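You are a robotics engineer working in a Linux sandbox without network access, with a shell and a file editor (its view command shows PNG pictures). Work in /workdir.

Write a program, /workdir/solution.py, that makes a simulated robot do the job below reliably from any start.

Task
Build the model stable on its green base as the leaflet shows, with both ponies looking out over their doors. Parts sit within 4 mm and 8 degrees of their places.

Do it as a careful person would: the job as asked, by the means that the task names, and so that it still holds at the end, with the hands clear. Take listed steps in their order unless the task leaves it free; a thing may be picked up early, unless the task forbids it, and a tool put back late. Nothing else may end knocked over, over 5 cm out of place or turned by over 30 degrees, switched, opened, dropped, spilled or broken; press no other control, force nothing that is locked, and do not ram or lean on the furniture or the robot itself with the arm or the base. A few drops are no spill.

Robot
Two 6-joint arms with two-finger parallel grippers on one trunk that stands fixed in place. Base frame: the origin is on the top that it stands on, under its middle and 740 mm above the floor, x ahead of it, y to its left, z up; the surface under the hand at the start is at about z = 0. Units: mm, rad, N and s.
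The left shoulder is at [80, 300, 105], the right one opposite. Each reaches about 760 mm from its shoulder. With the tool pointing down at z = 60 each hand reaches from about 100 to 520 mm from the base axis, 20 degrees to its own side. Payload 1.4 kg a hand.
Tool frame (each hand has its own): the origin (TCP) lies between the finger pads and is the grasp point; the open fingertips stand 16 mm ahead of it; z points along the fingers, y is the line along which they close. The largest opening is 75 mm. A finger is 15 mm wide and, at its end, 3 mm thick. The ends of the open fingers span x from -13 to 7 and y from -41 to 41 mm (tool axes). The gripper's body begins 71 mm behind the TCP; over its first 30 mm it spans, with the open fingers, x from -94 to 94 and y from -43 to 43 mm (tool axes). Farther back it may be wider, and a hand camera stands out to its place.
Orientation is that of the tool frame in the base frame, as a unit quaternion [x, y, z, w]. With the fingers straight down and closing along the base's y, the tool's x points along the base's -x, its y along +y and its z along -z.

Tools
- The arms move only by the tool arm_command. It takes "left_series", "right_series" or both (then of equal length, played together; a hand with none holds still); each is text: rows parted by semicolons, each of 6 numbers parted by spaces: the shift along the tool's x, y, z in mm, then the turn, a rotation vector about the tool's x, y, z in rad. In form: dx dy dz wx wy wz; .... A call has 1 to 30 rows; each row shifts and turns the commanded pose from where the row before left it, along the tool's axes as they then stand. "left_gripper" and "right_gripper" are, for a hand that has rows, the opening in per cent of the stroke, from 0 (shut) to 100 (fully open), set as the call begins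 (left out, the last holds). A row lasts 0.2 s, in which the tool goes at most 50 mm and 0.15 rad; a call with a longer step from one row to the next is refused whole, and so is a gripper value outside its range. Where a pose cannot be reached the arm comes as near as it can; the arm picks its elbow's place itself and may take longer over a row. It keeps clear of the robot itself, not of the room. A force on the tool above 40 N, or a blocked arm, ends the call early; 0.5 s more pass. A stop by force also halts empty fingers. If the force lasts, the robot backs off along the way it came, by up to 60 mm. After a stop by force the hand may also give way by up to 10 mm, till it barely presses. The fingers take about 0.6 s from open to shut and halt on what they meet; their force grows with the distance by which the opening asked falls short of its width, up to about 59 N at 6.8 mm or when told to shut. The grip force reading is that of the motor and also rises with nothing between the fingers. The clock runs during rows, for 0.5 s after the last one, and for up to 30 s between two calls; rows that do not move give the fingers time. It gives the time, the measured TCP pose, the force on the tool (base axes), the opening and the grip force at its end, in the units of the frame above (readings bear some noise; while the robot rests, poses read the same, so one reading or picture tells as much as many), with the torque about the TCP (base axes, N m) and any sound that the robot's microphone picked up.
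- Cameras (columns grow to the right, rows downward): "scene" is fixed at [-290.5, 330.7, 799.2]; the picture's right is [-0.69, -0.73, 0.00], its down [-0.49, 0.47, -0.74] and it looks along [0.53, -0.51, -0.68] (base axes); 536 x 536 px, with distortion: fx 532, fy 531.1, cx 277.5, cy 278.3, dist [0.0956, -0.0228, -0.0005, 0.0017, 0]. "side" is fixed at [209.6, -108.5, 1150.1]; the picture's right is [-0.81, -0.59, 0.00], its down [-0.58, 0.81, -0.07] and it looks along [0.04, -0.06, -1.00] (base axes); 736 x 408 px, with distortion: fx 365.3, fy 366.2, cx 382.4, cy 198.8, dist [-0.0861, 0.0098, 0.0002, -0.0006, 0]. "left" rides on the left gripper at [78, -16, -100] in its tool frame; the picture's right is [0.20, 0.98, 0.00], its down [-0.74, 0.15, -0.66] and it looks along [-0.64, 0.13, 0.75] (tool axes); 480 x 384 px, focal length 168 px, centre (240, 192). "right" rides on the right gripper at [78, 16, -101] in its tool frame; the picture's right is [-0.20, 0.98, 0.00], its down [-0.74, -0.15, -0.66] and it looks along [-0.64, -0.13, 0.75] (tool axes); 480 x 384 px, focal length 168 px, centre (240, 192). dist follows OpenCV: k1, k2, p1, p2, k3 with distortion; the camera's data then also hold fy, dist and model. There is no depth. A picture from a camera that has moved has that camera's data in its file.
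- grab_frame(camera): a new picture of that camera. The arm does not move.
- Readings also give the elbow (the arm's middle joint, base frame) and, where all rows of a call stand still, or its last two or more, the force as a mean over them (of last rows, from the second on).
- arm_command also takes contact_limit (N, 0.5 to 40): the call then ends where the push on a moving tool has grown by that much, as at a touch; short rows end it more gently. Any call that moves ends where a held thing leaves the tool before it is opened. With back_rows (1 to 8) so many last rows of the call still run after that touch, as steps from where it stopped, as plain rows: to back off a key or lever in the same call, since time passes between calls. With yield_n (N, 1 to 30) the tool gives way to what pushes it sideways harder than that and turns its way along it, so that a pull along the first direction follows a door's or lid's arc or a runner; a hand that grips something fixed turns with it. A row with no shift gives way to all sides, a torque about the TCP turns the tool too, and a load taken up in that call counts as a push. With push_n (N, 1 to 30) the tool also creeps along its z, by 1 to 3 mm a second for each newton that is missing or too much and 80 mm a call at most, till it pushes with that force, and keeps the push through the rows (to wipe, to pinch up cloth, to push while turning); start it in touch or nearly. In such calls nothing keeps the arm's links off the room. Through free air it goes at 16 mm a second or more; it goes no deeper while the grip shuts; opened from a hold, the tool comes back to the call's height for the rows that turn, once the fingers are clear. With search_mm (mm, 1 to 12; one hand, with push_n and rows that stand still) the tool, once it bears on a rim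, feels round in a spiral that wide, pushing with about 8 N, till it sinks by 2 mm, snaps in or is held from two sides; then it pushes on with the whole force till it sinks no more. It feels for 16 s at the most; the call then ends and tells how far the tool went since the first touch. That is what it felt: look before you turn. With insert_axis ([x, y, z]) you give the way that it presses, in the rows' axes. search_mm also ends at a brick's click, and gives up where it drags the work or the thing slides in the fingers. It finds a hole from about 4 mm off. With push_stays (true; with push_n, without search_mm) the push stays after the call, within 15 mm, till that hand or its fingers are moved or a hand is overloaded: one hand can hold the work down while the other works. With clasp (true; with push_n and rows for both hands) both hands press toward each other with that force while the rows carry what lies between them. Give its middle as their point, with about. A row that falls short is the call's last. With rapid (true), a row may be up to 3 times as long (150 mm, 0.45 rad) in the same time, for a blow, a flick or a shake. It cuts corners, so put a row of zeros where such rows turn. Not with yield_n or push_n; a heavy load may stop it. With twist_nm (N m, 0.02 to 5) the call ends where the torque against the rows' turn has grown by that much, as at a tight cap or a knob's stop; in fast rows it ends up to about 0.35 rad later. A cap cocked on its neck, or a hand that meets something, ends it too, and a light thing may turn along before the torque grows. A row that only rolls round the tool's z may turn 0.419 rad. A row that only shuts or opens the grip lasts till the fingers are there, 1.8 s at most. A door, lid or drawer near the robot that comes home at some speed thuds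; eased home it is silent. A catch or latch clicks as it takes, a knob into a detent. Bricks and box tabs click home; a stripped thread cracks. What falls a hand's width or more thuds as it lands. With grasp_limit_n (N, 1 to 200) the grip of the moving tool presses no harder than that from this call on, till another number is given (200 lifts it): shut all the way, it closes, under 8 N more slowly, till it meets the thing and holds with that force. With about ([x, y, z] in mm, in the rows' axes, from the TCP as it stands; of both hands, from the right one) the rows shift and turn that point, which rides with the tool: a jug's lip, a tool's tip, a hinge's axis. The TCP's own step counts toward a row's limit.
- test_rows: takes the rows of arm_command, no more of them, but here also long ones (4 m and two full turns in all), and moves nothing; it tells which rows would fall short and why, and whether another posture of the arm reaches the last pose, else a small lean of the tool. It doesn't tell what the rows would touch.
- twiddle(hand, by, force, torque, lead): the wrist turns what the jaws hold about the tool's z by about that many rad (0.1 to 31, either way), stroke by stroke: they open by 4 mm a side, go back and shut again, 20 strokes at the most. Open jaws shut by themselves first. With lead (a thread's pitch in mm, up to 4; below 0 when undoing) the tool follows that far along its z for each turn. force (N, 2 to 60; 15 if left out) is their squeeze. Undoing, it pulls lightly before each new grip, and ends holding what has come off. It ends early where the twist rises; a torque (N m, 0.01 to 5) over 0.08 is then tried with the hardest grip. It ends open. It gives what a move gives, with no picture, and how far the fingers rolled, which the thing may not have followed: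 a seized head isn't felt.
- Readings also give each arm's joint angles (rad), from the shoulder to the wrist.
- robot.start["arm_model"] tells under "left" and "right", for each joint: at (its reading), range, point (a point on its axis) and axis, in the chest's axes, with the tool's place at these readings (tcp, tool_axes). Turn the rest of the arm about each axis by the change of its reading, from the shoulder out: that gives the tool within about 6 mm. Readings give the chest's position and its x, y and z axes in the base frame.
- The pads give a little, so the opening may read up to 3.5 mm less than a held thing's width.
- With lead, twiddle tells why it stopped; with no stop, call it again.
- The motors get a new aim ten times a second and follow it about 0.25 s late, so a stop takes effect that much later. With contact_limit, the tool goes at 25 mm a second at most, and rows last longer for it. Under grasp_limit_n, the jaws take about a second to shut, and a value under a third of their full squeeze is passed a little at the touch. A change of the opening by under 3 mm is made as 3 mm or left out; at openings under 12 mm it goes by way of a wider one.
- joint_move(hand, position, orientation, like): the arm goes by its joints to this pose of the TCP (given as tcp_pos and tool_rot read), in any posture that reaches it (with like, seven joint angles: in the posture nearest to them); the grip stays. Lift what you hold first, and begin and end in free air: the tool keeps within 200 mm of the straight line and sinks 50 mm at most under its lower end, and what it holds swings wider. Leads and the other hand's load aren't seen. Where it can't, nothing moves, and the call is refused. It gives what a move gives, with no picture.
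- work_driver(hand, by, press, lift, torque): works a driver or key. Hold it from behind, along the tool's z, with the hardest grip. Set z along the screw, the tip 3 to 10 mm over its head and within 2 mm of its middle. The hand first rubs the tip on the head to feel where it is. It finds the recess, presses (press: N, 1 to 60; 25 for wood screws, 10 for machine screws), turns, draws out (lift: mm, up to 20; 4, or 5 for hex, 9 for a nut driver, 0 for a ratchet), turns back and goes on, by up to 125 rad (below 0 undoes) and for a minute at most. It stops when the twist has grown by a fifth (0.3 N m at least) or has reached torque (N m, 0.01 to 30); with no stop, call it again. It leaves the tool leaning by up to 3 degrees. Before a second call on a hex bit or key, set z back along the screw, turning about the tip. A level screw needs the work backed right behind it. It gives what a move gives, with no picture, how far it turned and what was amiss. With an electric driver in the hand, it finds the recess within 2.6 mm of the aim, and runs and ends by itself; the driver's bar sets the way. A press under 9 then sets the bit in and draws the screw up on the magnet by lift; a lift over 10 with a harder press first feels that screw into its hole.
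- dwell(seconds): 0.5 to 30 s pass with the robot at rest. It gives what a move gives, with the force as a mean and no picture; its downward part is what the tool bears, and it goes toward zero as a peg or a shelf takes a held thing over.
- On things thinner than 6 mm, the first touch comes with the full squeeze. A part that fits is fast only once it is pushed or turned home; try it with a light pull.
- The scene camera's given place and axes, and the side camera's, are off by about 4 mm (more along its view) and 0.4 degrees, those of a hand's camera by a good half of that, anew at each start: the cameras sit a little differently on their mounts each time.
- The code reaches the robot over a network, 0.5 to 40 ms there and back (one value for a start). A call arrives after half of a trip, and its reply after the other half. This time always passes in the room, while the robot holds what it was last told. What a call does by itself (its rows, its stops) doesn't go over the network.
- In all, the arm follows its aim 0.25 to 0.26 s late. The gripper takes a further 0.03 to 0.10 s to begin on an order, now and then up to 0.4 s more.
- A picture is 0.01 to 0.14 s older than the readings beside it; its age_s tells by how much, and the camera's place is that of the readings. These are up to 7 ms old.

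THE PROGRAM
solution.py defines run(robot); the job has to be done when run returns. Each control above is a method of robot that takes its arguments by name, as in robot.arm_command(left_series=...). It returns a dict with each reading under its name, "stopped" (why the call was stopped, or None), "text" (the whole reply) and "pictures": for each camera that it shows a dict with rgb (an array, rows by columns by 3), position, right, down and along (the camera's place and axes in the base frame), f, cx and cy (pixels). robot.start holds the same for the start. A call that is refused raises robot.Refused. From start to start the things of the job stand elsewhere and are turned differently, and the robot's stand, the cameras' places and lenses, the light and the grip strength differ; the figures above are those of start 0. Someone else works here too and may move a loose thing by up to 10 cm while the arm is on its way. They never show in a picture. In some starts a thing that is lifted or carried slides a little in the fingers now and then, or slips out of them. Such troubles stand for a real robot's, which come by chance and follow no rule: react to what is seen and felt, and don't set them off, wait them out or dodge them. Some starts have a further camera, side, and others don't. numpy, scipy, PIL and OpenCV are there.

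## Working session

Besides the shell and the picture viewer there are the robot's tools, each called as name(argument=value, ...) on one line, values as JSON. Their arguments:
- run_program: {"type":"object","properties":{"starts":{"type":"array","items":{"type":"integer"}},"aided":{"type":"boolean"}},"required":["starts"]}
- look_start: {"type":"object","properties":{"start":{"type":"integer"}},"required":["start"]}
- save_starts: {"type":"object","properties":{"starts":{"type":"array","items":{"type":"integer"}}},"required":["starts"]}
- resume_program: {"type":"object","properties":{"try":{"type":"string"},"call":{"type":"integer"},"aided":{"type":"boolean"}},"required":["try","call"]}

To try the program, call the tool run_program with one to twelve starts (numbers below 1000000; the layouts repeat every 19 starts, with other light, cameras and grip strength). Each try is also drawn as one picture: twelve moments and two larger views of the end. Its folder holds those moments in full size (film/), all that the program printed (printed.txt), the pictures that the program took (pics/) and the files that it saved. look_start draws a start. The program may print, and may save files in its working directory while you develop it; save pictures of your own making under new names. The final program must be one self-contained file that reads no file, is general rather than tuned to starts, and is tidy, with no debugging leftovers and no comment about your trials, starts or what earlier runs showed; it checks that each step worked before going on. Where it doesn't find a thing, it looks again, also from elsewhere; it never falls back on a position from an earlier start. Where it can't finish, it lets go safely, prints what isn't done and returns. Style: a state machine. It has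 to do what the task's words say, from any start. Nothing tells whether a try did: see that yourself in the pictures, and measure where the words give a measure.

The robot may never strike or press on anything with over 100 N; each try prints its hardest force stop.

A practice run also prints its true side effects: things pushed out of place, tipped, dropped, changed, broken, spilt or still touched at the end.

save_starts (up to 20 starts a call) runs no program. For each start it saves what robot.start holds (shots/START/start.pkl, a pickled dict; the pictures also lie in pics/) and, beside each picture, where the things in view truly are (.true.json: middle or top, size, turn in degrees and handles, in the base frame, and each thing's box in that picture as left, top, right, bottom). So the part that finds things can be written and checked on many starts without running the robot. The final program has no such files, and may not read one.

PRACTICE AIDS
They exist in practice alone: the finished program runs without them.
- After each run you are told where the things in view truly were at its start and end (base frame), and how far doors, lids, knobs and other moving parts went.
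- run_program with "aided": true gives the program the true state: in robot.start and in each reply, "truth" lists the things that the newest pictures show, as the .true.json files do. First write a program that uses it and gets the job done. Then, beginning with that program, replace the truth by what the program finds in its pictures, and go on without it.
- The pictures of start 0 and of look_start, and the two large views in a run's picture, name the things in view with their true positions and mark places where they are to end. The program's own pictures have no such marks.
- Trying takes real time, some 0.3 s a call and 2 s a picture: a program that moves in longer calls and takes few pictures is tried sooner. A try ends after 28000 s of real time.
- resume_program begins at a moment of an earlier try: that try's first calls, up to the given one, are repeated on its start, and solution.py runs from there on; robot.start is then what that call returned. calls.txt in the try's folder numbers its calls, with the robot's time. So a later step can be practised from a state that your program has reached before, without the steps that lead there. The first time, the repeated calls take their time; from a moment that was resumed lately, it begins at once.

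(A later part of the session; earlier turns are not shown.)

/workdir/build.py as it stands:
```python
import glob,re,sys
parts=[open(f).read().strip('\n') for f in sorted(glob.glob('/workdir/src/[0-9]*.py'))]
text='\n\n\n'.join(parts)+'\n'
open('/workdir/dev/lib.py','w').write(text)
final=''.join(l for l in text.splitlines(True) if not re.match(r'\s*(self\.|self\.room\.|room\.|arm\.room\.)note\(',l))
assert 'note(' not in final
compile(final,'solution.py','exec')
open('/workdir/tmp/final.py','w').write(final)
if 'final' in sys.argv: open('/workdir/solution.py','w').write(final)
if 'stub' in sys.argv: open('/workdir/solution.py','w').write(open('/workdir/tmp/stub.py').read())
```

```bash
cd /workdir && cat src/70_plan.py src/45_parts.py
```

```text
# ---------------------------------------------------------------- choosing arms, grips and resting places

class Move:
    """One arm takes a thing by a grip and sets it into a seat, turned about the vertical and with one corner first;
    or it drags it there."""

    def __init__(self, arm, thing, grip, seat, turn=0.0, cost=0.0, dragged=False):
        self.arm, self.thing, self.grip, self.seat = arm, thing, grip, seat
        self.turn, self.cost, self.corner, self.dragged = turn, cost, (0, 0), dragged


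class Planner:
    """Plans for one thing in the room as it is now. The bolder it is (0 to 1), the less room it asks for."""
    RELAY_COST = 4.0

    def __init__(self, room, thing, boldness=0.0):
        self.room, self.thing, self.kind, self.boldness = room, thing, thing.kind, boldness
        self.spaces = {arm: room.space(arm, *room.family(thing), alone=True) for arm in room.arms}
        self.least = np.array([0.045, 1.2, 4]) - boldness * np.array([0.03, 2.2, 3.5])

    def awkwardness(self, arm, grip, room_to_open, poses):
        """Grows as the hand nears a joint's limit or an obstacle with the thing at these poses."""
        hand, cost = hand_balls(arm.side, grip.width + 2 * room_to_open), 0.0
        for T in poses:
            q = solve(arm.tool.shoulder, T @ grip.pose, self.least[0])
            if q is None:
                return np.inf
            fingers, rest = map(min, np.split(self.spaces[arm].arm_gaps(arm.tool, q, hand), [2 * len(FINGER_BALLS)]))
            if fingers < self.least[1] or rest < self.least[2]:
                return np.inf
            cost = max(cost, 0.12 / slack(q) + 4 / max(fingers, 0.5) + 8 / rest)
        return cost

    def taking(self, arm, grip, world, depth):
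        likeness = sum(np.exp(-apart(grip.pose, failed.grip.pose)[1] / 0.3) for failed in self.thing.failures
                       if failed.arm is arm)
        return grip.cost + likeness + self.awkwardness(arm, grip, self.kind.room, [world, shift(z=depth + 8) @ upright(world)])

    def setting(self, arm, grip, world, depth):
        far = norm(world[:2, 3] - arm.tool.shoulder[:2]) / 400
        lifts = [depth + (6 if depth > 50 else 14), depth / 2, self.kind.drop * (depth > 50)]
        return far ** 2 + self.awkwardness(arm, grip, RELEASE, [shift(z=z) @ world for z in lifts])

    def feeding(self, move, corner):
        """How awkward it is to feed the thing into its seat with this corner first."""
        foot, rim = self.kind.foot, move.seat.world @ rot_z(move.turn) @ shift(z=move.seat.depth)
        poses = [rim @ foot.tipped(corner, inset, height) for inset, height in (
            (foot.inset, 10), (foot.inset, -foot.dip), (-2, -foot.dip))]
        nearside = np.dot(corner, move.grip.pose[:2, 0])
        failures = sum(failed.seat is move.seat and failed.corner == corner for failed in self.thing.failures)
        return self.awkwardness(move.arm, move.grip, 0, poses) + 0.3 * (1 + nearside) + 2 * failures

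    def way_in(self, arm, grip, world, room_to_open):
        """The pose from which the open hand can go straight to a grip on the thing at this pose, or None."""
        space = self.spaces[arm].with_solids([(world @ T, half) for T, half in self.thing.shape.solids])
        return way_out(arm.tool, world @ grip.pose, hand_balls(arm.side, grip.width + 2 * room_to_open), space, self.boldness)

    def moves(self, arm, grip, seat, cost):
        turns = 2 * np.pi * np.arange(self.kind.turns) / self.kind.turns
        return [Move(arm, self.thing, grip, seat, turn, cost + self.setting(arm, grip, seat.world @ rot_z(turn), seat.depth))
                for turn in turns]

    def best_of(self, moves, world=None, limit=np.inf):
        """The best of some moves (from a pose, if the thing is yet to be taken) that can be carried out, or None."""
        best = None
        for move in sorted(moves, key=lambda move: move.cost):
            if move.cost >= limit - 0.3:
                break
            if move.seat.depth:
                extra, move.corner = min((self.feeding(move, corner), corner) for corner in self.kind.foot.corners)
                move.cost += 0.4 * extra
            end = shift(z=self.kind.drop * bool(move.seat.between)) @ move.seat.world @ rot_z(move.turn)
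            if (move.cost < limit and self.way_in(move.arm, move.grip, end, RELEASE) is not None
                    and (world is None or self.way_in(move.arm, move.grip, world, self.kind.room) is not None)):
                best, limit = move, move.cost
        return best

    def best_move(self, world, depth, seat, limit=np.inf):
        """The best move from a pose into a seat, or None."""
        moves = []
        for arm, grip in itertools.product(self.room.arms, self.kind.grips):
            cost = self.taking(arm, grip, world, depth)
            if cost < limit:
                moves += self.moves(arm, grip, seat, cost)
        return self.best_of(moves, world, limit)

    def best_drag(self, world, seat, limit=np.inf):
        """The best move from a pose into a seat that does not lift the thing, or None."""
        way, best = [world] + line(world, seat.world, 15, 0.15), None
        for arm, grip in itertools.product(self.room.arms, self.kind.grips):
            cost = grip.cost + self.awkwardness(arm, grip, self.kind.room, way[::-1])
            if cost < limit and all(self.way_in(arm, grip, T, self.kind.room) is not None for T in (world, seat.world)):
                best, limit = Move(arm, self.thing, grip, seat, cost=cost, dragged=True), cost
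        return best

    def onward(self, arm, seats):
        """The best move into one of these seats for the thing as it lies in the hand, or None."""
        grip = Grip(inverse(self.thing.local), arm.held_width)
        return self.best_of([move for seat in seats for move in self.moves(arm, grip, seat, 0)])

    def resting_places(self, seat):
        """Free seats of the racks and, for what can stand there, free places on the table on the way to a seat."""
        room, random = self.room, self.room.estimate.random
        places = [Seat(self.kind, other.parent, other.local, other.depth) for other in room.rack_seats
                  if other.kind.foot is self.kind.foot]
        if self.kind is VANE:
            return [Seat(VANE, hole.parent, hole.local @ rot_z(angle * DEG), hole.depth)
                    for hole in places for angle in range(0, 360, 15)]
        if places:
            return [place for place in places if all(apart(place.world, thing.world)[0] > 10 or thing.seat is None
                                                     for thing in room.things)]
        balls, space = outline_balls(self.thing.shape), room.space(None, self.thing, table=False)
        for _ in range(600):
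            part = random.random()
            spot = part * self.thing.world[:2, 3] + (1 - part) * seat.world[:2, 3] + random.normal(size=2) * 80
            world = flat(*spot, random.uniform(-np.pi, np.pi))
            if len(places) < 30 and 150 < spot[0] < 500 and space.gap(moved_balls(world, balls)) > 20:
                places.append(Seat(self.kind, None, world, 0))
        return places

    def next_move(self, seat, sooner=None):
        """The move that brings the thing into a seat, or else to a place from which it can be brought there.
        Such a first move may be planned for the room as it is sooner."""
        thing, swivels = self.thing, self.kind is VANE and self.thing.parent is self.room.post_rack
        depth, sooner = thing.seat.depth if thing.seat else 0, sooner or self
        best, ends = self.best_move(thing.world, depth, seat), []
        limit = np.inf if best is None else best.cost - self.RELAY_COST
        for place in self.resting_places(seat) if limit > 4 else []:
            second = self.best_move(place.world, place.depth, seat, limit)
            if second:
                ends.append(place)
                spare = 2 * (limit - second.cost)
                first = sooner.best_drag(thing.world, place, spare) if swivels else sooner.best_move(thing.world, depth, place, spare)
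                if first:
                    best, limit = first, second.cost + first.cost / 2
        return sooner.first_stroke(seat, ends) if swivels and not best else best

    def first_stroke(self, seat, ends):
        """The first of two strokes that turn the vane in its hole to one of these places, or None."""
        strokes = [self.best_drag(self.thing.world, place) for place in self.resting_places(seat)
                   if any(self.best_drag(place.world, end) for end in ends)]
        return min(filter(None, strokes), key=lambda move: move.cost, default=None)


def early_swivel(room):
    """The stroke that the vane needs before it can be taken, to be made while the roof is not yet in the way; or None."""
    (roof_seat,), (vane_seat,) = room.steps[-2:]
    sooner, memory = Planner(room, room.vane), room.estimate.remember()
    room.roof.parent, room.roof.local = roof_seat.parent, roof_seat.local
    move = Planner(room, room.vane).next_move(vane_seat, sooner)
    room.estimate.recall(memory)
    return move if move and move.dragged else None


def next_goal(room):
    """The next place of the leaflet's steps, the farthest first, and a part for it; None when all are filled."""
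    def distance(frame):
        return norm(frame.world[:3, 3] - room.nearest_arm(room.base).tool.shoulder)

    for free in filter(None, map(room.vacant, room.steps)):
        seat = max(free, key=distance)
        spare = [thing for thing in room.things if thing.kind is seat.kind and not room.in_place(thing)]
        return seat, min(spare, key=lambda thing: (thing.seat in room.rack_seats, distance(thing)))
    return None


def rehearse(room, base, limit=np.inf):
    """How hard it would be to build the stable on a base at this pose, or anything over the limit."""
    memory, total = room.estimate.remember(), 0.0
    room.base.local = base
    while total < limit and (goal := next_goal(room)):
        seat, thing = goal
        move = thing is room.roof and early_swivel(room) or Planner(room, thing).next_move(seat)
        total += move.cost + 0.5 * max(move.cost - 4, 0) ** 2 + 2 * (move.seat is not seat) if move else 100
        thing, seat = (move.thing, move.seat) if move else (thing, seat)
        thing.seat, thing.parent, thing.local = seat, seat.parent, seat.local
    room.estimate.recall(memory)
    return total


def building_ease(room, arm, base):
    """How far from their limits the joints can stay when the tall panels are fed into a base at this pose."""
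    grips, hand = [grip for grip in WALL_GRIPS if grip.cost < 0.3], hand_balls(arm.side, 14)

    def ease(seat, grip):
        postures = [solve(arm.tool.shoulder, base @ shift(z=z) @ seat.local @ grip.pose, -1) for z in (seat.depth + 6, 0)]
        if any(q is None for q in postures):
            return -1
        return min(min(slack(q), own_gap(arm.tool, q, hand) / 60) for q in postures)

    return min(max(ease(seat, grip) for grip in grips) for step in room.steps for seat in step if seat.kind in (WALL, DIVIDER))


def base_moves(room):
    """Moves that slide the base to different places, the most promising first."""
    base, planner, random = room.base, Planner(room, room.base), room.estimate.random
    arm = room.nearest_arm(base)
    balls, space = outline_balls(base.shape), room.space(None, *room.family(base), table=False)
    least, found, given = min(10, space.gap(moved_balls(base.world, balls)) - 1), [], []

    def cost(world):
        distance, angle = apart(base.world, world)
        crowding = 12 / max(space.gap(moved_balls(world, balls)), 1)
        return 25 * max(0, 0.2 - building_ease(room, arm, world)) + distance / 150 + angle / 3 + crowding

    for turn in range(1500):
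        centre, width = (random.choice([T for _, T in found[:8]]), 0.2) if found and turn > 900 else (base.world, 1.0)
        step = random.uniform(-1, 1, 3) * (150, 150, 1) * width * random.random() ** 0.5
        world = shift(*step[:2]) @ centre @ rot_z(step[2])
        if all(space.gap(moved_balls(T, balls)) > least for T in line(base.world, world, 15, 0.1)[::-1]):
            found = sorted(found + [(cost(world), world)], key=lambda entry: entry[0])
    for _, world in found:
        if all(np.dot(apart(world, other), (1, 130)) > 35 for other in given):
            move = planner.best_drag(base.world, Seat(BASE, None, world, 0), 6)
            if move:
                given.append(world)
                yield move


def base_move(room):
    """The move that slides the base to where it is easiest to build on it, or None if it is as well left alone."""
    best, limit = None, np.inf
    for count, move in enumerate(itertools.islice(base_moves(room), 8)):
        if count >= 3 and limit < 100:
            break
        total = rehearse(room, move.seat.world, limit)
        room.note("rehearse", move.seat.world, float(total))
        if total < limit:
            best, limit = move, total
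    return best if rehearse(room, room.base.world, limit + 2) >= limit + 2 else None
# ---------------------------------------------------------------- the kinds of parts and how they may be held

class Grip:
    """A way to hold a part: the tool's pose in the part's frame, the width between the pads, and how poor it is."""

    def __init__(self, tool, width, cost=0.0):
        self.pose, self.width, self.cost = tool, width, cost


def grip_at(point, yaw, tilt, width, cost=0.0, outward=0.0):
    """A grip from above; the angles are in degrees."""
    tool = shift(*point) @ rot_z(yaw * DEG) @ shift(outward) @ rot_y(np.pi - tilt * DEG)
    return Grip(tool, width, cost + ((tilt - 12) / 35) ** 2)


class Foot:
    """The end of a part that goes into a seat (or over it, if it is a cap), given by half its length and width.
    It is fed in tipped, with its far ends higher by rise; its low corner dips in at some inset from its place."""

    def __init__(self, half, inset, dip, rise, cap=False):
        self.half, self.inset, self.dip, self.sense = np.array(half, float), inset, dip, -1 if cap else 1
        self.tips = np.minimum(np.arctan2(rise, 2 * self.half - 3), 16 * DEG)
        self.corners = list(itertools.product(*((-1, 1) if size else (0,) for size in half)))

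    def tipped(self, corner, inset, height, part=1.0):
        """The part's pose over the seat's rim, with that corner low, so far inside its place and so high."""
        about_y, about_x = part * self.tips * corner * (1, -1)
        return (shift(*np.multiply(corner, -inset * self.sense), height)
                @ about(np.r_[self.half * corner, 0], twist((0, 0, 0, about_x, about_y, 0))))


class Kind:
    """What parts of one kind share. They look the same after a turn of 2 pi / turns; the open fingers leave them
    some room on each side; they are let go at a drop above their seat's floor; in a rack they may lean about x and y;
    the pads leave them more or less play about their upright axis."""

    def __init__(self, name, shape, grips=(), foot=None, turns=1, room=10.0, force=50.0, drop=0.0, leans=(0, 0), play=1.0):
        self.name, self.shape, self.grips, self.foot = name, shape, grips, foot
        self.turns, self.room, self.force, self.drop, self.leans, self.play = turns, room, force, drop, leans, play


def panel_grips(heights):
    return [grip_at((0, 0, z), yaw, tilt, 5, cost + abs(outward + 4) / 25, outward) for z, cost in heights
            for yaw in (0, 180) for tilt in (0, 10, 17, 24, 30, 36) for outward in (-34, -28, -16, -4, 8, 20, 26)]


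def post_grips():
    return [grip_at((0, 0, z), yaw, tilt, 18, (z - 76) / 40) for z in (76, 88, 100) for yaw in (0, 90, 180, 270)
            for tilt in (0, 10, 20, 30, 38, 46, 54)]


def pony_grips():
    return [grip_at((x, 0, 47), yaw, tilt, 16, abs(x + 4) / 15) for x in (-4, -15, 8) for yaw in (0, 180)
            for tilt in range(-40, 51, 10)]


def trough_grips():
    return [grip_at((0, 0, 24.5), yaw, tilt, width, width / 50) for yaw, width in ((0, 22), (90, 50), (180, 22), (270, 50))
            for tilt in (-20, -10, 0, 10, 20, 30)]


def roof_grips():
    return [grip_at((0, 0, z), yaw, tilt, 26, z - 63) for yaw, z in ((0, 63), (90, 65), (180, 63), (270, 65))
            for tilt in (0, 10, 20, 28, 36, 44)]


def vane_grips():
    return [grip_at((0, 0, 50), yaw, tilt, 6, outward=-3) for yaw in (0, 180) for tilt in (0, 10, 20, 28, 36, 44, 52)]


def base_grips():
    """One fingertip in a socket, the other at the base's edge."""
    spans = [(x, -68.2, 57.6, abs(x) / 100) for x in (-110, 0, 110)] + [(0, 93.2, 7.6, 2)]
    return [grip_at((x, y, 25.5), yaw, 20, width, cost, -5.5) for x, y, width, cost in spans for yaw in (0, 180)]


WALL_GRIPS, PANEL_FOOT = panel_grips([(57, 0), (70, 0.6), (84, 1.5)]), Foot((PANEL_HALF, 0), 2.2, 3.2, 10)
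BASE = Kind("base", base_shape(), base_grips(), room=6.5)
POST = Kind("post", post_shape(), post_grips(), Foot((9, 9), 4.5, 3.6, 5.5), 4, room=7, leans=(0.07, 0.07), play=0.2)
WALL = Kind("wall", wall_shape(), WALL_GRIPS, PANEL_FOOT, 2, room=6, leans=(0.07, 0))
DIVIDER = Kind("divider", divider_shape(), WALL_GRIPS, PANEL_FOOT, 2, room=6, leans=(0.07, 0))
DOOR = Kind("door", door_shape(), panel_grips([(42, 0), (49, 0.3), (56, 1)]), PANEL_FOOT, 2, room=6, drop=16, leans=(0.07, 0))
ROOF = Kind("roof", roof_shape(), roof_grips(), Foot((122, 67), 2.5, 3.6, 8, cap=True), 2, room=8)
TROUGH = Kind("trough", trough_shape(), trough_grips(), Foot((25, 11), 4.5, 3, 5.5), 2, force=30)
PONIES = [Kind(coat + " pony", pony_shape(coat + " coat"), pony_grips(), Foot((29, 14), 4.5, 3, 5.5), room=8, force=30)
          for coat in ("brown", "grey")]
VANE = Kind("vane", vane_shape(), vane_grips(), Foot((0, 0), 0, 6, 0), room=8, leans=(0.05, 0.05))
LEAFLET, POST_RACK = Kind("leaflet", leaflet_shape()), Kind("post rack", post_rack_shape())
PANEL_RACK = Kind("panel rack", panel_rack_shape())


class Thing(Frame):
    """A thing of the job. It stands in a seat, or else on the table, or it is in a hand."""

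    def __init__(self, kind, seat=None):
        super().__init__(kind.name, seat and seat.parent, seat.local if seat else np.eye(4), kind.shape)
        self.kind, self.seat, self.failures = kind, seat, []


class Seat:
    """A place for a part, as its pose on a parent (or the table). It sinks so deep into a hole, or else into the
    grooves of the posts that stand in two other seats."""

    def __init__(self, kind, parent, local, depth, between=()):
        self.kind, self.parent, self.local, self.depth, self.between = kind, parent, local, depth, between

    @property
    def world(self):
        return self.local if self.parent is None else self.parent.world @ self.local


def stable_seats(base, roof):
    """The places of all parts on the base, step by step as the leaflet shows them."""
    groove, sunk, middle = POST_HEIGHT - SOCKET_DEPTH, BASE_TOP - RECESS_DEPTH, STALLS[0][1]
    posts = [Seat(POST, base, shift(x, y, BASE_TOP - SOCKET_DEPTH), SOCKET_DEPTH) for x, y in SOCKETS]

    def panels(kind, *pairs):
        return [Seat(kind, base, span(*(np.r_[SOCKETS[k], BASE_TOP] for k in pair)), groove, [posts[k] for k in pair])
                for pair in pairs]

    return [[Seat(TROUGH, base, shift(*TROUGH_PLACE, sunk), RECESS_DEPTH)],
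            [Seat(kind, base, flat(x, y, -np.pi / 2, sunk), RECESS_DEPTH) for kind, (x, y) in zip(PONIES, STALLS)],
            posts, panels(DIVIDER, (4, 1)), panels(WALL, (0, 1), (1, 2), (3, 0), (5, 2)), panels(DOOR, (3, 4), (4, 5)),
            [Seat(ROOF, base, shift(0, middle, 116.5), 5.5)],
            [Seat(VANE, roof, shift(z=CUPOLA_TOP - VANE_DEPTH), VANE_DEPTH)]]
```

```bash
cd /workdir && cat src/50_arm.py; cat dev/h.py; cat dev/fake.py; cat tmp/surveys.py tmp/sv.py
```

```text
# ---------------------------------------------------------------- driving an arm

class Trouble(Exception):
    """A step did not work out."""


class NoWay(Trouble):
    """A hand cannot get somewhere, and has not moved."""


RELEASE = 4.0  # How far each finger opens to let go.
EMPTY = 1.2  # Shut fingers with a smaller opening hold nothing.


def read_pose(reply, side):
    return pose(Rotation.from_quat(reply[side + "_tool_rot"]).as_matrix(), reply[side + "_tcp_pos"])


def read_angles(reply, side):
    angles, sign = reply[side + "_joint angles"], -SIDES[side]
    return np.array([sign * angles[0], angles[1], angles[3], angles[4], sign * (angles[5] - np.pi / 2), sign * angles[6]])


class Arm:
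    """One arm with its gripper and camera. Goals are true poses; it allows for the readings' errors and for friction."""
    STICK = 0.002
    STIFFNESS = np.array([80, 80, 80, 10, 10, 10]) * 1e3

    def __init__(self, room, side, reply):
        self.room, self.side, estimate = room, side, room.estimate
        self.tool = estimate.add(Tool(side), Tool.SPREAD)
        self.camera = estimate.add(Frame("camera", self.tool, camera_mount(side)), (2, 2, 3, 0.005, 0.005, 0.005))
        self.fingers = [estimate.add(Frame("finger", self.tool, np.eye(4), finger_shape(sign)), np.zeros(6))
                        for sign in (1, -1)]
        self.rest = self.station(200, 200, 15, 60)
        self.limbs = self.parked_limbs = self.limbs_at(solve(self.tool.shoulder, self.rest))
        self.friction, self.bias = np.array([5.0, 7.0, 6.0, 9.0, 9.0, 8.0]) * 1e-3, np.zeros(6)
        self.commanded, self.command = read_pose(reply, side), read_angles(reply, side)
        self.opening, self.shut, self.held, self.held_width = FULL_OPENING, False, None, 0.0
        self.read(reply)

    def read(self, reply):
        self.room.estimate.joints_read(self.tool, read_angles(reply, self.side))
        self.opening = reply[self.side + "_opening"]
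        width = self.opening if self.held is None else max(self.opening, self.held_width)
        for finger, sign in zip(self.fingers, (1, -1)):
            finger.local = shift(y=sign * width / 2)
        self.limbs = self.limbs_at(self.posture)

    def limbs_at(self, posture):
        frames = links(self.tool.shoulder, posture)
        return [Frame("limb", None, frames[k], shape) for k, shape in LIMBS.items()]

    @property
    def posture(self):
        return self.tool.true_angles(self.tool.angles)

    @property
    def other(self):
        return next(arm for arm in self.room.arms if arm is not self)

    def hold_errors(self, spread):
        """The errors of the held thing's pose that go with standard deviations at the pads, with z along its own."""
        axis = self.held.local[:3, 2]
        return adjoint(rot_y(np.arctan2(axis[0], axis[2]))) * spread * (1, 1, 1, 1, 1, self.held.kind.play)

    def balls(self, loaded=True):
        """The balls that ride with the tool."""
        balls = hand_balls(self.side, self.opening)
        if self.held is not None and loaded:
            balls = np.vstack([balls, moved_balls(self.held.local, outline_balls(self.held.shape))])
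        return balls

    def send(self, commands, **options):
        """Commands these joint angles, one row each (more where a step is too long). Tells whether all rows ran."""
        poses = [forward(SHOULDERS[self.side], q) for q in commands]
        poses = [T for A, B in zip([self.commanded] + poses, poses) for T in line(A, B, 48, 0.145)]
        for first in range(0, len(poses), 30):
            batch = poses[first:first + 30]
            rows = [untwist(inverse(A) @ B) for A, B in zip([self.commanded] + batch, batch)]
            series = ";".join(" ".join(f"{value:.6f}" for value in row) for row in rows)
            reply = self.room.call("arm_command", **{self.side + "_series": series}, **options)
            self.commanded, self.command = batch[-1], commands[-1]
            whole = not reply["stopped"] and "out of reach" not in reply["text"]
            if not whole:
                self.commanded, self.command = read_pose(reply, self.side), self.tool.angles
            if self.held and self.opening < EMPTY:
                raise Trouble(f"the {self.held.name} slipped out of the fingers")
            if not whole:
                return False
        return True

    def follow(self, postures, free=True):
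        """Moves through these true postures, leading each joint by its friction. Free moves teach that friction."""
        reached, command = self.tool.angles.copy(), self.command.copy()
        direction, commands = np.zeros(6), []
        for posture in postures:
            goal = self.tool.read_angles(posture)
            moves = abs(goal - reached) > self.STICK
            direction[moves], reached[moves] = np.sign(goal - reached)[moves], goal[moves]
            command = np.where(direction == 0, command, reached + self.bias + direction * self.friction)
            commands.append(np.clip(command, JOINT_LOW + 0.005, JOINT_HIGH - 0.005))
        whole = self.send(commands)
        if free and not whole and joint_distance(self.posture, postures[-1]) > 12:
            raise Trouble(f"the {self.side} hand was stopped on its way")
        if free and whole:
            short = np.clip(reached - self.tool.angles, -0.012, 0.012) * abs(direction)
            self.bias = np.clip(self.bias + 0.35 * short, -0.03, 0.03)
            self.friction = np.clip(self.friction + 0.12 * short * direction, 0.002, 0.025)

    def postures(self, poses):
        postures = [solve(self.tool.shoulder, T) for T in poses]
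        if any(q is None for q in postures):
            raise NoWay(f"the {self.side} hand cannot reach that")
        return postures

    def slide(self, *goals, step=12.0, start=None, free=True):
        """Moves in straight lines through these poses, by this many mm a row; from start, to keep up a push."""
        corners = [self.tool.world if start is None else start, *goals]
        poses = [T for A, B in itertools.pairwise(corners) for T in line(A, B, step, step / 200)]
        self.follow(self.postures(poses), free)

    def pressing(self, T, point, force):
        """The goal to give so that the hand, if it is stopped at a pose, presses with a force at a point."""
        q = self.postures([T])[0]
        torques = np.r_[force, np.cross(point, force)] @ joint_motions(self.tool.shoulder, q)
        return forward(self.tool.shoulder, np.clip(q + torques / self.STIFFNESS, JOINT_LOW + 0.01, JOINT_HIGH - 0.01))

    def release(self):
        """Takes the strain off whatever the fingers hold, and opens them a little."""
        width = self.held_width if self.held else self.opening + 1
        self.send([self.tool.angles + self.bias])
        self.held = None
        self.grip(min(width + 2 * RELEASE, FULL_OPENING))

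    def withdraw(self):
        """Leaves a tight spot in a straight line."""
        space, hand = self.room.space(self, self.held), self.balls()
        ways = (way_out(self.tool, self.tool.world, hand, space, leeway) for leeway in (0, 1, 2.5, 4))
        there = next((way for way in ways if way is not None), self.tool.world)
        if apart(there, self.tool.world)[0] > 1:
            self.slide(there, step=8)

    def travel(self, goal):
        """Moves to a pose by a way that keeps clear of everything."""
        self.withdraw()
        space, hand = self.room.space(self, self.held), self.balls()
        way = None
        for margin in (30.0, 20.0, 12.0):
            way = way or find_way(self.posture, self.postures([goal])[0],
                                  lambda q: space.arm_gap(self.tool, q, hand), self.room.estimate.random, margin)
        if way is None:
            raise NoWay(f"the {self.side} hand finds no way")
        lengths = np.r_[0, np.cumsum(joint_distance(np.array(way[1:]), np.array(way[:-1])) + 1e-6)]
        gone, postures = 0.0, []
        while gone < lengths[-1]:
            q = np.array([np.interp(gone, lengths, column) for column in np.transpose(way)])
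            postures.append(q)
            gone += np.clip(min(0.7 * space.arm_gap(self.tool, q, hand), 10 + 0.6 * gone,
                                10 + 0.4 * (lengths[-1] - gone)), 8, 45)
        self.follow(postures[1:] + [way[-1]])

    def grip(self, width, **options):
        """Sets the fingers to this opening, or shuts them."""
        self.shut = not width
        self.send([self.command] * 3, **{self.side + "_gripper": 100 * width / FULL_OPENING}, **options)

    def look(self, subject=None, doubt=0.0):
        """Takes a picture and fits what is known to it."""
        shot = self.room.shoot(self, subject, doubt)
        self.room.observe(shot)
        return shot

    def station(self, reach, height, tilt, bearing):
        """A pose of the hand at a bearing from its shoulder, in degrees outward."""
        return (shift(*SHOULDERS[self.side][:2]) @ rot_z(bearing * DEG * SIDES[self.side]) @ shift(reach, 0, height)
                @ rot_y(np.pi - tilt * DEG))

    def park(self):
        if apart(self.rest, self.tool.world)[0] > 30:
            self.travel(self.rest)

    def viewpoints(self, point, solids=()):
        """Poses well clear of the parts and of these boxes from which the camera has a good view of a point, the best
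        first."""
        way, found, given = point - self.tool.shoulder, [], []
        space, hand = self.room.space(self, self.held).with_solids(list(solids)), self.balls()
        for turn, tilt, height, back in itertools.product((0, -0.5, 0.5), (0, 12, 24, 36, 48), (160, 190, 230, 280),
                                                          (-30, 0, 30, 60, 100, 150, 185, 220, 280, 360)):
            T = flat(*point[:2], np.arctan2(way[1], way[0]) + turn, height) @ shift(-back) @ rot_y(np.pi - tilt * DEG)
            q, seen = solve(self.tool.shoulder, T, 0.08), apply(inverse(T @ self.camera.local), point)
            if q is not None and seen[2] > 50:
                found.append((norm(seen) / 100 + ((seen[1] / seen[2] + 0.35) / 0.4) ** 2 + abs(turn), T, q))
        for _, T, q in sorted(found, key=lambda entry: entry[0]):
            if (all(apart(T, other)[0] > 50 for other in given) and space.arm_gap(self.tool, q, hand) > 25
                    and own_gap(self.tool, q, hand) > 25):
                given.append(T)
                yield T
# development harness: logging, checkpoints
import sys,os,pickle,time,glob,resource
sys.path.insert(0,'/workdir/dev');sys.path.insert(0,'/workdir/tmp')
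from lib import *
import lib
np.set_printoptions(precision=1,suppress=True,linewidth=170)
def d6(T): return untwist(T)*[1,1,1,1/DEG,1/DEG,1/DEG]
def xyh(T): return np.r_[T[:2,3],heading(T)/DEG]
def fmt(a):
    if isinstance(a,Frame): return a.name
    if isinstance(a,np.ndarray) and a.shape==(4,4): return '['+' '.join('%.1f'%v for v in d6(a))+']'
    if isinstance(a,np.ndarray): return '['+' '.join('%.1f'%v for v in a.ravel())+']'
    if isinstance(a,float): return '%.2f'%a
    return str(a)
def note(self,*a):
    with open('log.txt','a') as f: f.write('%d %s\n'%(getattr(self,'calls',0),' '.join(map(fmt,a))))
Room.note=note
_call=Room.call
def call(self,control,**a):
    r=_call(self,control,**a);self.calls=getattr(self,'calls',0)+1
    if r.get('stopped') or 'out of reach' in r.get('text',''): self.note('STOP',r['stopped'],' '.join(l for l in r['text'].split('\n') if not l.startswith(('left_','right_','time','chest')))[:250])
    t=r.get('text','')
    if control=='grab_frame' and r.get('truth'):
        with open('truth.pkl','ab') as f: pickle.dump((self.calls,r['truth']),f)
    for l in t.split('\n'):
        if 'sound' in l.lower() or 'heard' in l.lower(): self.note('SOUND',l[:150])
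    return r
Room.call=call
def dump(R,name,*more):
    rb=R.robot;R.robot=None;pickle.dump((R,)+more,open(name,'wb'));R.robot=rb
_shoot=Room.shoot
def shoot(R,arm,*a):
    shot=_shoot(R,arm,*a);os.makedirs('st',exist_ok=True);dump(R,'st/%04d.pkl'%R.calls,shot.arm,shot.view.rgb.astype('u1'),shot.view.focal,shot.view.centre,shot.subject)
    return shot
Room.shoot=shoot
def look(self,*a):
    R=self.room;shot=R.shoot(self,*a);R.observe(shot)
    if not shot.fitted: R.note('UNFITTED')
    return shot
Arm.look=look
_measure=Insertion.measure
@functools.cache
def _label(code,line):
    import linecache
    first=next(n for n in range(code.co_firstlineno,line+1) if 'self.measure(' in linecache.getline(code.co_filename,n))
    return dict(aim='hover',enter='dip',lower='lower').get(code.co_name,'push' if first==line else 'righted')
def measure(self,**k):
    m=_measure(self,**k);f=sys._getframe(1)
    self.room.note(_label(f.f_code,f.f_lineno),np.array(m),untwist(inverse(self.rim)@self.thing.world)[3:]/DEG,'top %.1f'%self.heights().max());return m
Insertion.measure=measure
def refresh(R):
    vars(R).setdefault('unseen',set(R.lost))
    kinds={k.name:k for k in [BASE,POST,WALL,DIVIDER,DOOR,ROOF,TROUGH,*PONIES,VANE,LEAFLET,POST_RACK,PANEL_RACK]}
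    for t in R.things: t.kind=kinds[t.kind.name];t.shape=t.kind.shape;vars(t).setdefault('failures',[])
    for a in R.arms: vars(a).setdefault('shut',bool(a.held))
    for s in R.rack_seats+[t.seat for t in R.things if t.seat]: s.kind=kinds[s.kind.name]
    for old,new in zip(sum(R.steps,[]),sum(stable_seats(R.base,R.roof),[])):
        between=old.between;vars(old).update(vars(new));old.between=between
    R.vane=next(t for t in R.things if t.kind is VANE)
    R.table.shape=TABLE_SHAPE;R.trunk.shape=TRUNK_SHAPE
    for a in R.arms:
        for f,sh in zip(a.fingers,FINGER_SHAPES): f.shape=sh
        for L in (a.limbs,a.parked_limbs):
            for f,sh in zip(L,LIMBS.values()): f.shape=sh
    return R
TABLE_SHAPE=Shape().box((-100, -1500, -20), (700, 1500, 0), "table").done();TRUNK_SHAPE=trunk_shape();FINGER_SHAPES=[finger_shape(1),finger_shape(-1)]
def drive(robot,resume=None,until=None):
    """runs the job with a checkpoint before each state; resume=(run dir, call)"""
    if robot.start['time']>0:
        resume=[f for f in glob.glob('/workdir/runs/*_start%s/ck*_%.1f.pkl'%(os.getcwd().split('start')[-1],robot.start['time'])) if os.getcwd() not in f]
        R,job,name=pickle.load(open(sorted(resume)[-1],'rb'));R.robot=robot;refresh(R);state=getattr(job,name)
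        for k,v in dict(arranged=True,moves=0,troubles=[],setbacks=0,thing=job.move and job.move.thing).items(): vars(job).setdefault(k,v)
    else: job=Job(robot);state=job.survey
    def hook(state):
        R=job.room;dump(R,'ck%d_%.1f.pkl'%(getattr(R,'calls',0),R.reply['time']),job,state.__name__);R.note('>',state.__name__,'cpu %.0f rss %d t %.0f'%(time.process_time(),resource.getrusage(resource.RUSAGE_SELF).ru_maxrss/1024,R.reply['time']))
        if until and until(job,state.__name__): raise SystemExit
    job.hook=hook
    try:
        while state:
            del job.hook;hook(state);job.hook=None
            state=job.step(state) if hasattr(job,'step') else state()
    except SystemExit: pass
    except Exception:
        import traceback;job.room.note('CRASH',traceback.format_exc()[-700:])
    return job
def placed(job): return sum(job.room.base in t.chain()[1:] for t in job.room.things)
# kinematic smoke test: perfect sight, joints with a dead band, no contact
import sys,os
os.environ.setdefault('OPENBLAS_NUM_THREADS','1')
sys.path.insert(0,'/workdir/dev')
import h,lib,json,collections
from h import *
from off import fake
L=json.load(open('/workdir/tmp/layouts.json'))
class Refused(Exception): pass
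class Fake:
    Refused=Refused
    def __init__(s,n):
        s.start={k:v for k,v in pickle.load(open('/workdir/shots/%d/start.pkl'%n,'rb')).items() if k!='pictures'}
        s.r=dict(s.start,stopped=None,text='');s.q={a:read_angles(s.r,a) for a in SIDES};s.T={a:read_pose(s.r,a) for a in SIDES};s.rng=np.random.default_rng(n);s.rows=0;s.pics=0;s.worst=[]
    def arm_command(s,**k):
        for a in SIDES:
            if a+'_series' not in k: continue
            op=s.r[a+'_opening'];text='';A=s.job.room.arms[a=='right'];mv=s.job.move
            if a+'_gripper' in k: op=k[a+'_gripper']*.75 or (s.width-1)
            sp=s.job.room.space(A,A.held,*([mv.thing] if mv and (A.shut or not A.held and a+'_gripper' in k) else []));hand=A.balls(False)
            for row in k[a+'_series'].split(';'):
                d=np.array(row.split(),float);assert norm(d[:3])<=50 and norm(d[3:])<=.15;s.rows+=1
                s.T[a]=s.T[a]@twist(d);q=solve(SHOULDERS[a],s.T[a])
                if q is None: text='out of reach';s.T[a]=read_pose(s.r,a);break
                band=.007+.002*s.rng.normal(size=6);e=q-s.q[a];s.q[a]=np.where(abs(e)>band,q-np.sign(e)*band,s.q[a])
                g=sp.arm_gaps(A.tool,s.q[a],hand);nf=2*len(FINGER_BALLS)
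                if g[nf:].min()<0 or (g[:nf].min()<(0 if op>s.width+1 else -4) and s.width not in (57.6,7.6)): b=(g.argmin(),len(g));s.job.room.note('TOUCH',float(g[:nf].min()),float(g[nf:].min()),b)
            s.r=fake(s.r,a,s.q[a],op);T=forward(SHOULDERS[a],s.q[a]);s.r[a+'_tcp_pos']=T[:3,3];s.r[a+'_tool_rot']=Rotation.from_matrix(T[:3,:3]).as_quat();s.r['text']=text
        return s.r
    width=0
def measure(s,**k):
    m=np.array(h._measure(s,**k));who=sys._getframe(1).f_code.co_name
    if who=='nestle': m[[0,1,3]]=0
    s.room.note(who,m)
    return m
Insertion.measure=measure
def go(n,verbose=False):
    rb=Fake(n);log=[]
    Room.note=lambda s,*a:log.append('%d %s'%(getattr(s,'calls',0),' '.join(map(fmt,a))))
    def shoot(R,arm,*a): rb.pics+=1;return Shot(arm,None,R.reply)
    def observe(R,shot): shot.fitted=True;shot.support={t:(100,100) for t in R.things}
    def find(R,t,shots): t.local=flat(*np.array(L[str(n)][t.name])*[1,1,DEG]);R.lost.discard(t);R.unseen.discard(t);return True
    Room.shoot,Room.observe,Room.find=shoot,observe,find;h.dump=Room.track=Room.tell_head_from_tail=lambda *a:0
    if not hasattr(lib,'_take'): lib._take=lib.take
    def take(arm,thing,grip,*a): rb.width=grip.width;return lib._take(arm,thing,grip,*a)
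    lib.take=take
    for name,f in getattr(h,'FAKE',{}).items(): setattr(lib,name,f)
    job=rb.job=Job(rb);state=job.survey;t0=time.time()
    try:
        while state:
            state=job.step(state)
            if job.troubles and len(job.troubles)==1: job.room.robot=None;pickle.dump(job,open('/workdir/tmp/fakejob%d.pkl'%n,'wb'));job.room.robot=rb
            if len(job.troubles)>2: break
    except Exception:
        import traceback;log.append('CRASH '+' '.join(traceback.format_exc()[-330:].replace('^','').replace('~','').split()))
    open('/workdir/tmp/fake%d.txt'%n,'w').write('\n'.join(log))
    bad=[l for l in log if any(w in l for w in ('CRASH','TOUCH','STOP','TROUBLE','ASIDE'))]
    print(n,'placed',placed(job),'calls',job.room.calls,'pics',rb.pics,'rows',rb.rows,'retries',sum('RETRY' in l for l in log),'%.0fs'%(time.time()-t0),len(bad),bad[:2],bad[-1] if len(bad)>2 else '',flush=True)
if __name__=='__main__':
    for n in ([n for n in range(19) if n!=15] if sys.argv[1]=='all' else map(int,sys.argv[1].split(','))): go(n)
from sv import *
import off
Room.note=lambda *a:0
def all_surveys(which=None):
    for n in off.ALL:
        if which is None or which(n): yield (n,)+off.survey_log(n)
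    for d in sorted(glob.glob('/workdir/runs/0*_start*')):
        n=int(d.split('start')[-1])
        if len(glob.glob(d+'/st/*'))>=14 and glob.glob(d+'/ck0_*') and int(os.path.basename(d)[:3])>=26 and (which is None or which(n)):
            try: yield (n,)+survey_of(d)
            except Exception as e: print(d,'skip',repr(e)[:80])
# replays the survey of a run and compares with the layout table
from v import *
import json
L=json.load(open('/workdir/tmp/layouts.json'))
class Rb: pass
def survey_of(r):
    d=run_dir(r);ks=[k for k in looks(r)][:14];R=pickle.load(open(glob.glob(d+'/ck0_*')[0],'rb'))[0];refresh(R);shots=[]
    for k in ks:
        side,reply,view=raw(r,k);shots.append(Shot(R.arms[side=='right'],view,reply))
    R.reply=shots[-1].reply;return R,shots
def seek_all(room,shots):
    for thing in room.loose*2:
        if thing in room.lost and room.find(thing,shots) and thing in (room.panel_rack,room.roof,room.leaflet):
            for shot in shots: room.observe(shot)
    for shot in shots: room.observe(shot)
def verdict(R,n):
    out=[]
    for t in R.loose:
        e=xyh(t.world)-L[str(n%19)][t.name];p=360/t.kind.turns;e[2]=(e[2]+p/2)%p-p/2
        if t in R.lost: out.append(t.name+' LOST')
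        elif norm(e[:2])>12 or abs(e[2])>8: out.append(t.name+fmt(e))
    return out
if __name__=='__main__':
    for r in sys.argv[1:]:
      for d in sorted(glob.glob('/workdir/runs/%s*'%r)):
        t0=time.time();R,shots=survey_of(d);seek_all(R,shots);print(d[-12:],verdict(R,int(d.split('start')[-1])),'%.0fs'%(time.time()-t0),flush=True)
```

```bash
cd /workdir && python build.py && (./r dev/fake.py 2 & ./r dev/fake.py 6; wait); sed -n 1,140p src/30_vision.py
```

```text
The stable is built.
2 placed 18 calls 493 pics 387 rows 4025 retries 0 62s 0 [] 
The stable is built.
6 placed 18 calls 519 pics 388 rows 4598 retries 0 62s 0 [] 
# ---------------------------------------------------------------- pictures

class View:
    """One picture with its lens."""

    def __init__(self, picture):
        self.rgb = picture["rgb"].astype(np.float32)
        self.focal = picture["f"]
        self.centre = np.array([picture["cx"], picture["cy"]]) - 0.5
        self.size = np.array(self.rgb.shape[1::-1])

    def project(self, points):
        return points[..., :2] / points[..., 2:] * self.focal + self.centre

    def rays(self, pixels):
        return np.concatenate([(pixels - self.centre) / self.focal, np.ones(pixels.shape[:-1] + (1,))], -1)

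    def inside(self, pixels, border=3):
        return np.all((pixels > border) & (pixels < self.size - 1 - border), -1)

    def colours(self, pixels):
        grid = pixels.reshape(len(pixels), -1, 2).astype(np.float32)
        found = cv2.remap(self.rgb, grid, None, cv2.INTER_LINEAR, borderMode=cv2.BORDER_REPLICATE)
        return found.reshape(pixels.shape[:-1] + (3,))


def tone(rgb):
    """A colour as two chroma values and a log brightness, so that shade and exposure matter little."""
    red, green, blue = np.moveaxis(rgb + 8, -1, 0)
    total = red + green + blue
    return np.stack([4 * (red - blue) / total, 4 * (2 * green - red - blue) / total, 0.8 * np.log(total)], -1)


TONES = tone(np.array(list(PAINTS.values()), float))


class Render:
    """What a view would show of some shapes, each given with its pose in the camera's frame."""
    NEAR = 20.0

    def __init__(self, view, items):
        self.view, self.items, self.parts = view, items, []
        for index, (shape, T) in enumerate(items):
            faces = shape.faces @ T[:3, :3].T
            faces[:, 0] += T[:3, 3]
            corners = apply(T, shape.corners)
            front = np.linalg.det(faces) < -1e-3
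            if corners[:, 2].max() < self.NEAR or not front.any():
                continue
            outline = view.project(corners) if corners[:, 2].min() > 1 else np.array([[-1e9, -1e9], [1e9, 1e9]])
            planes = np.linalg.inv(faces[front].transpose(0, 2, 1)).astype(np.float32)
            self.parts.append((index, outline.min(0), outline.max(0), planes, shape.three[front], shape.paints[front]))

    def cast(self, pixels):
        """The item, paint and plane (as n with n . p = 1) that is seen at each pixel; item -1 is none."""
        rays = self.view.rays(pixels).astype(np.float32)
        nearness, planes = np.zeros(len(rays)), np.zeros((len(rays), 3))
        items, paints = np.full(len(rays), -1), np.full(len(rays), PAINT["unknown"])
        for index, low, high, faces, three, paint in self.parts:
            chosen = np.nonzero(np.all((pixels >= low) & (pixels <= high), 1))[0]
            w, a, b = (rays[chosen] @ faces[:, k].T for k in range(3))
            w[(a < 0) | (b < 0) | (a + b * three > w) | (b > w)] = 0
            face, w = w.argmax(1), w.max(1)
            nearer = w > nearness[chosen]
            chosen, face = chosen[nearer], face[nearer]
            nearness[chosen], planes[chosen] = w[nearer], faces[face, 0]
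            items[chosen], paints[chosen] = index, paint[face]
        return items, paints, planes

    def edge_points(self, wanted, spacing):
        """Evenly spaced points on the edges of these items: place, normal in the picture, item."""
        ends = np.concatenate([apply(self.items[k][1], self.items[k][0].edges) for k in wanted])
        item = np.repeat(wanted, [len(self.items[k][0].edges) for k in wanted])
        keep = ends[:, :, 2].max(1) > self.NEAR + 1
        ends, item = ends[keep], item[keep]
        way = ends[:, 1] - ends[:, 0]
        cut = np.maximum(self.NEAR - ends[:, :, 2], 0) / np.maximum(abs(way[:, 2:]), 1e-9)
        a, b = ends[:, 0] + cut[:, :1] * way, ends[:, 1] - cut[:, 1:] * way
        along = self.view.project(b) - self.view.project(a)
        length = norm(along, axis=1)
        count = np.where(length > 2.5, np.clip((length - 2) // spacing, 1, 300), 0).astype(int)
        edge = np.repeat(np.arange(len(a)), count)
        rank = np.arange(len(edge)) - np.repeat(np.cumsum(count) - count, count)
        a, b, length = a[edge], b[edge], length[edge]
        part = (1 + (length - 2) * (rank + 0.5) / count[edge]) / length
        part = part * a[:, 2] / (part * a[:, 2] + (1 - part) * b[:, 2])
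        normals = along[edge][:, ::-1] * [-1, 1] / length[:, None]
        return a + part[:, None] * (b - a), normals, item[edge]

    def edges(self, wanted, spacing=3.0, any_background=False):
        """The points of these items' edges at which two different paints are seen to meet."""
        found = self.edge_points(wanted, spacing)
        keep = self.view.inside(self.view.project(found[0]))
        points, normals, item = (values[keep] for values in found)
        pixels = self.view.project(points)
        sides = [self.cast(pixels + step * normals) for step in (-0.3, 0.3)]
        depth = np.array([np.sum(planes * points, 1) - 1 for _, _, planes in sides])
        own = np.array([items == item for items, _, _ in sides])
        paints = np.array([paint for _, paint, _ in sides])
        distinct = norm(TONES[paints[1]] - TONES[paints[0]], axis=1) > 0.3
        keep = (own & (abs(depth) < 2e-4)).any(0) & (depth < 1e-3).all(0)
        if any_background:
            keep &= (distinct | (paints >= ROUGH).any(0)) & ((paints < ROUGH) | ~own).all(0)
        else:
            keep &= distinct & (paints < ROUGH).all(0)
            for step in (-2.5, 2.5):
                keep[keep] = self.cast(pixels[keep] + step * normals[keep])[1] < ROUGH
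        return Edges(self.view, *(values[keep] for values in (points, normals, paints.T, item)))


class Edges:
    """Points at which a picture should show an edge, and the search for these edges."""
    STEP = 0.5

    def __init__(self, view, points, normals, paints, item):
        self.view, self.points, self.normals, self.paints, self.item = view, points, normals, paints, item
        self.offsets = self.profiles = self.strength = None

    def slopes(self):
        """How far each point moves along its normal in the picture for a twist in the camera's frame."""
        depth = self.points[:, 2:]
        inward = -np.sum(self.normals * self.points[:, :2], 1, keepdims=True) / depth
        gradient = np.hstack([self.normals, inward]) * self.view.focal / depth
        return np.hstack([gradient, np.cross(self.points, gradient)])

    def scan(self, reach):
        """Reads the picture across each edge; strength is 1 where the colour changes as much as expected."""
        steps = np.arange(-reach - 2.5, reach + 2.6, self.STEP)
        across = self.view.project(self.points)[:, None] + steps[:, None] * self.normals[:, None]
        sideways = (self.normals[:, ::-1] * [1, -1])[:, None]
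        self.profiles = sum(self.view.colours(across + k * sideways) for k in (-1, 0, 1)) / 3
        tones = tone(self.profiles)
        contrast = TONES[self.paints[:, 1]] - TONES[self.paints[:, 0]]
        expected = contrast / np.sum(contrast ** 2, 1, keepdims=True)
        self.strength = np.einsum("nsk,nk->ns", tones[:, 7:-3] - tones[:, 3:-7], expected)
        self.offsets = steps[5:-5]

    def locate(self, expected, reach):
        """The offset and strength of the best edge near each expected offset."""
        away = (self.offsets - expected[:, None]) / reach
```

```bash
cd /workdir && ls -t tmp/*.py | head -8; cat $(ls -t tmp/*.py | grep -v final | head -2); cat dev/v.py; grep -n "PAINTS" -A12 src/20_shapes.py | head -40
```

```text
tmp/final.py
tmp/ed.py
tmp/a.py
tmp/surveys.py
tmp/slips2.py
tmp/t.py
tmp/sv.py
tmp/sum.py
def sub(f,a,b,n=1):
    f='/workdir/src/'+[x for x in __import__('os').listdir('/workdir/src') if x.startswith(str(f))][0] if not str(f).startswith(('dev','tmp')) else '/workdir/'+f
    s=open(f).read();assert s.count(a)>=1,(f,a);assert n==0 or s.count(a)==1,(f,a,s.count(a));open(f,'w').write(s.replace(a,b))
from v import *
r='035_start232'
ims=[]
for k in (101,104,135,138,140,146):
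    R,shot=load(r,k);t=shot.arm.held
    ims.append(overlay(R,shot,4,label=k,at=apply(t.world,(0,0,20)),size=(110,110)))
mont(ims,3)
# offline viewing of saved looks
import sys,os
os.environ.setdefault('OPENBLAS_NUM_THREADS','1')
sys.path.insert(0,'/workdir/dev');sys.path.insert(0,'/workdir/tmp')
from h import *
from mont import mont
Room.note=lambda s,*a:print(*map(fmt,a))
def run_dir(r): return r if '/' in str(r) else sorted(glob.glob('/workdir/runs/%s*'%r))[0]
def looks(r): return sorted(int(os.path.basename(f)[:4]) for f in glob.glob(run_dir(r)+'/st/*.pkl'))
def load(r,k,fit=True):
    R,arm,rgb,f,c,*sub=pickle.load(open(run_dir(r)+'/st/%04d.pkl'%k,'rb'))
    refresh(R);shot=Shot(arm,View(dict(rgb=rgb,f=f,cx=c[0]+.5,cy=c[1]+.5)),R.reply,*sub)
    if fit: R.observe(shot)
    return R,shot
def overlay(R,shot,sc=2,crop=None,label='',wire=(),dots=True,at=None,size=100):
    arm,view=shot.arm,shot.view;R.read(shot.reply)
    if at is not None:
        u,v=view.project(apply(inverse(arm.camera.world),at));w,h=(size,size) if np.isscalar(size) else size
        crop=(int(np.clip(u-w/2,0,480-w)),int(np.clip(v-h/2,0,384-h)),w,h)
    x,y,w,h=crop or (0,0,480,270)
    im=cv2.resize(view.rgb[y:y+h,x:x+w,::-1].astype('u1'),None,fx=sc,fy=sc,interpolation=cv2.INTER_CUBIC)
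    P=lambda uv:tuple(np.round(((uv-(x,y)+.5)*sc-.5)*8).astype(int).tolist())
    if dots:
      edges=R.estimate.expected_edges(view,arm.camera,R.known()+arm.fingers,[R.table,arm.limbs[-1]]+R.robot_parts(arm))
      if len(edges.item):
        edges.scan(2);off,q=edges.locate(np.zeros(len(edges.item)),1.5)
        for uv,o,g in zip(view.project(edges.points),off,q):
            cv2.circle(im,P(uv),7,(255,0,255) if abs(o)<1 and g>.25 else (255,255,0),-1,cv2.LINE_AA,3)
    for f in wire:
        E=apply(inverse(arm.camera.world)@f.world,f.shape.edges)
        for a,b in E[(E[:,:,2]>10).all(1)]: cv2.line(im,P(view.project(a)),P(view.project(b)),(0,0,255),1,cv2.LINE_AA,3)
    cv2.putText(im,str(label),(5,20),0,.6,(255,0,0),2);return im
def kind(R,k): return [t for t in R.things if t.kind.name==k]
def rectify(shot,T,x0,x1,z0,z1,sc=6,grid=10,label=''):
    """picture on the x-z plane of T"""
    X,Z=np.meshgrid(np.arange(x0,x1,1/sc),np.arange(z1,z0,-1/sc))
    uv=shot.view.project(apply(inverse(shot.arm.camera.world)@T,np.dstack([X,0*X,Z]))).astype('f4')
    im=cv2.remap(shot.view.rgb[...,::-1].astype('u1'),uv,None,cv2.INTER_CUBIC).copy()
    for x in range(int(np.ceil(x0/grid))*grid,x1,grid):
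        for z in range(int(np.ceil(z0/grid))*grid,z1,grid): cv2.drawMarker(im,(int((x-x0)*sc),int((z1-z)*sc)),(255,0,0),0,5)
        cv2.putText(im,str(x),(int((x-x0)*sc)-8,im.shape[0]-3),0,.35,(255,0,0))
    for z in range(int(np.ceil(z0/grid))*grid,z1,grid): cv2.putText(im,str(z),(0,int((z1-z)*sc)+3),0,.35,(255,0,0))
    cv2.putText(im,str(label),(25,15),0,.5,(0,0,255),1);return im
import functools
@functools.cache
def raw(r,k):
    R,arm,rgb,f,c=pickle.load(open(run_dir(r)+'/st/%04d.pkl'%k,'rb'))[:5]
    return arm.side,R.reply,View(dict(rgb=rgb,f=f,cx=c[0]+.5,cy=c[1]+.5))
def replay(R,r,ks):
    for k in ks:
        side,reply,view=raw(r,k);R.reply=reply;shot=Shot(R.arms[side=='right'],view,reply);R.observe(shot);shot.k=k
        yield shot
def fit_score(R,shot,thing):
    arm=shot.arm;known=R.known()+arm.fingers
    e=R.estimate.expected_edges(shot.view,arm.camera,known,[R.table,arm.limbs[-1]]);e.scan(3);off,q=e.locate(np.zeros(len(e.item)),2.5)
    m=(e.item==known.index(thing));return np.array([(np.clip(2*q[m],0,1)*np.exp(-off[m]**2/.5)).sum(),m.sum()])
@functools.cache
def truths(r):
    out={};f=open(run_dir(r)+'/truth.pkl','rb')
    try:
        while True: k,t=pickle.load(f);out[k]=t['things'] if isinstance(t,dict) else t
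    except EOFError: return out
NAMES={'stable base':('base',8),'grooved post':('post',58.5),'red wall':('wall',50),'stall divider':('divider',50),'green half door':('door',28),'brown pony':('brown pony',39),'grey pony':('grey pony',39),'toy trough':('trough',10),'stable roof':('roof',35)}
def true_of(r,k,thing):
    c=[t for t in truths(r).get(k,[]) if NAMES.get(t['name'],(t['name'],0))[0]==thing.name]
    if not c: return None
    mid=apply(thing.world,(5.5*('pony' in thing.name),0,NAMES.get(c[0]['name'],(0,0))[1]));t=min(c,key=lambda t:norm(t['centre']-mid))
    return t,mid
def err(r,k,R,thing):
    x=true_of(r,k,thing)
    if x is None: return '-'
    t,mid=x;p=360/thing.kind.turns
    return 'true %s yaw %s tilt %s | est-true %s %.1f'%(t['centre'],t['yaw'],t.get('tilt'),fmt(mid-t['centre']),(heading(thing.world)/DEG-t['yaw']+p/2)%p-p/2)
3:PAINTS = {
4-    "table": (202, 163, 112), "rack": (195, 165, 120), "rack side": (150, 118, 76), "hole": (70, 50, 25),
5-    "grass": (112, 152, 92), "grass side": (62, 80, 46), "socket": (50, 68, 42), "straw": (182, 160, 88),
6-    "white": (170, 168, 164), "white top": (228, 228, 226), "groove": (76, 75, 73),
7-    "red": (118, 45, 40), "red top": (190, 78, 80), "tan": (120, 94, 58), "tan top": (235, 208, 155),
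8-    "green": (42, 68, 46), "green top": (76, 120, 94), "bars": (55, 50, 48), "slate": (88, 94, 106),
9-    "water": (105, 165, 220), "zinc": (195, 197, 203), "zinc side": (80, 72, 60), "gold": (150, 110, 25),
10-    "finger": (56, 56, 57), "paper": (205, 203, 195), "brown coat": (105, 52, 28), "grey coat": (170, 167, 162),
11-    "unknown": (128, 128, 128),
12-}
13:PAINT = {name: index for index, name in enumerate(PAINTS)}
14-ROUGH = PAINT["brown coat"]  # From this paint on, faces are too inexact to have edges that count.
15-
16-
17-class Shape:
18-    """Painted faces (a corner and two sides, turning left when seen from outside), edges, and boxes that fill it."""
19-
20-    def __init__(self):
21-        self.faces, self.three, self.paints, self.edges, self.solids = [], [], [], [], []
22-        self.corners = self.telling = None
23-
24-    def face(self, corner, u, v, paint, three=False):
25-        self.faces.append(np.array([corner, u, v], float))
```

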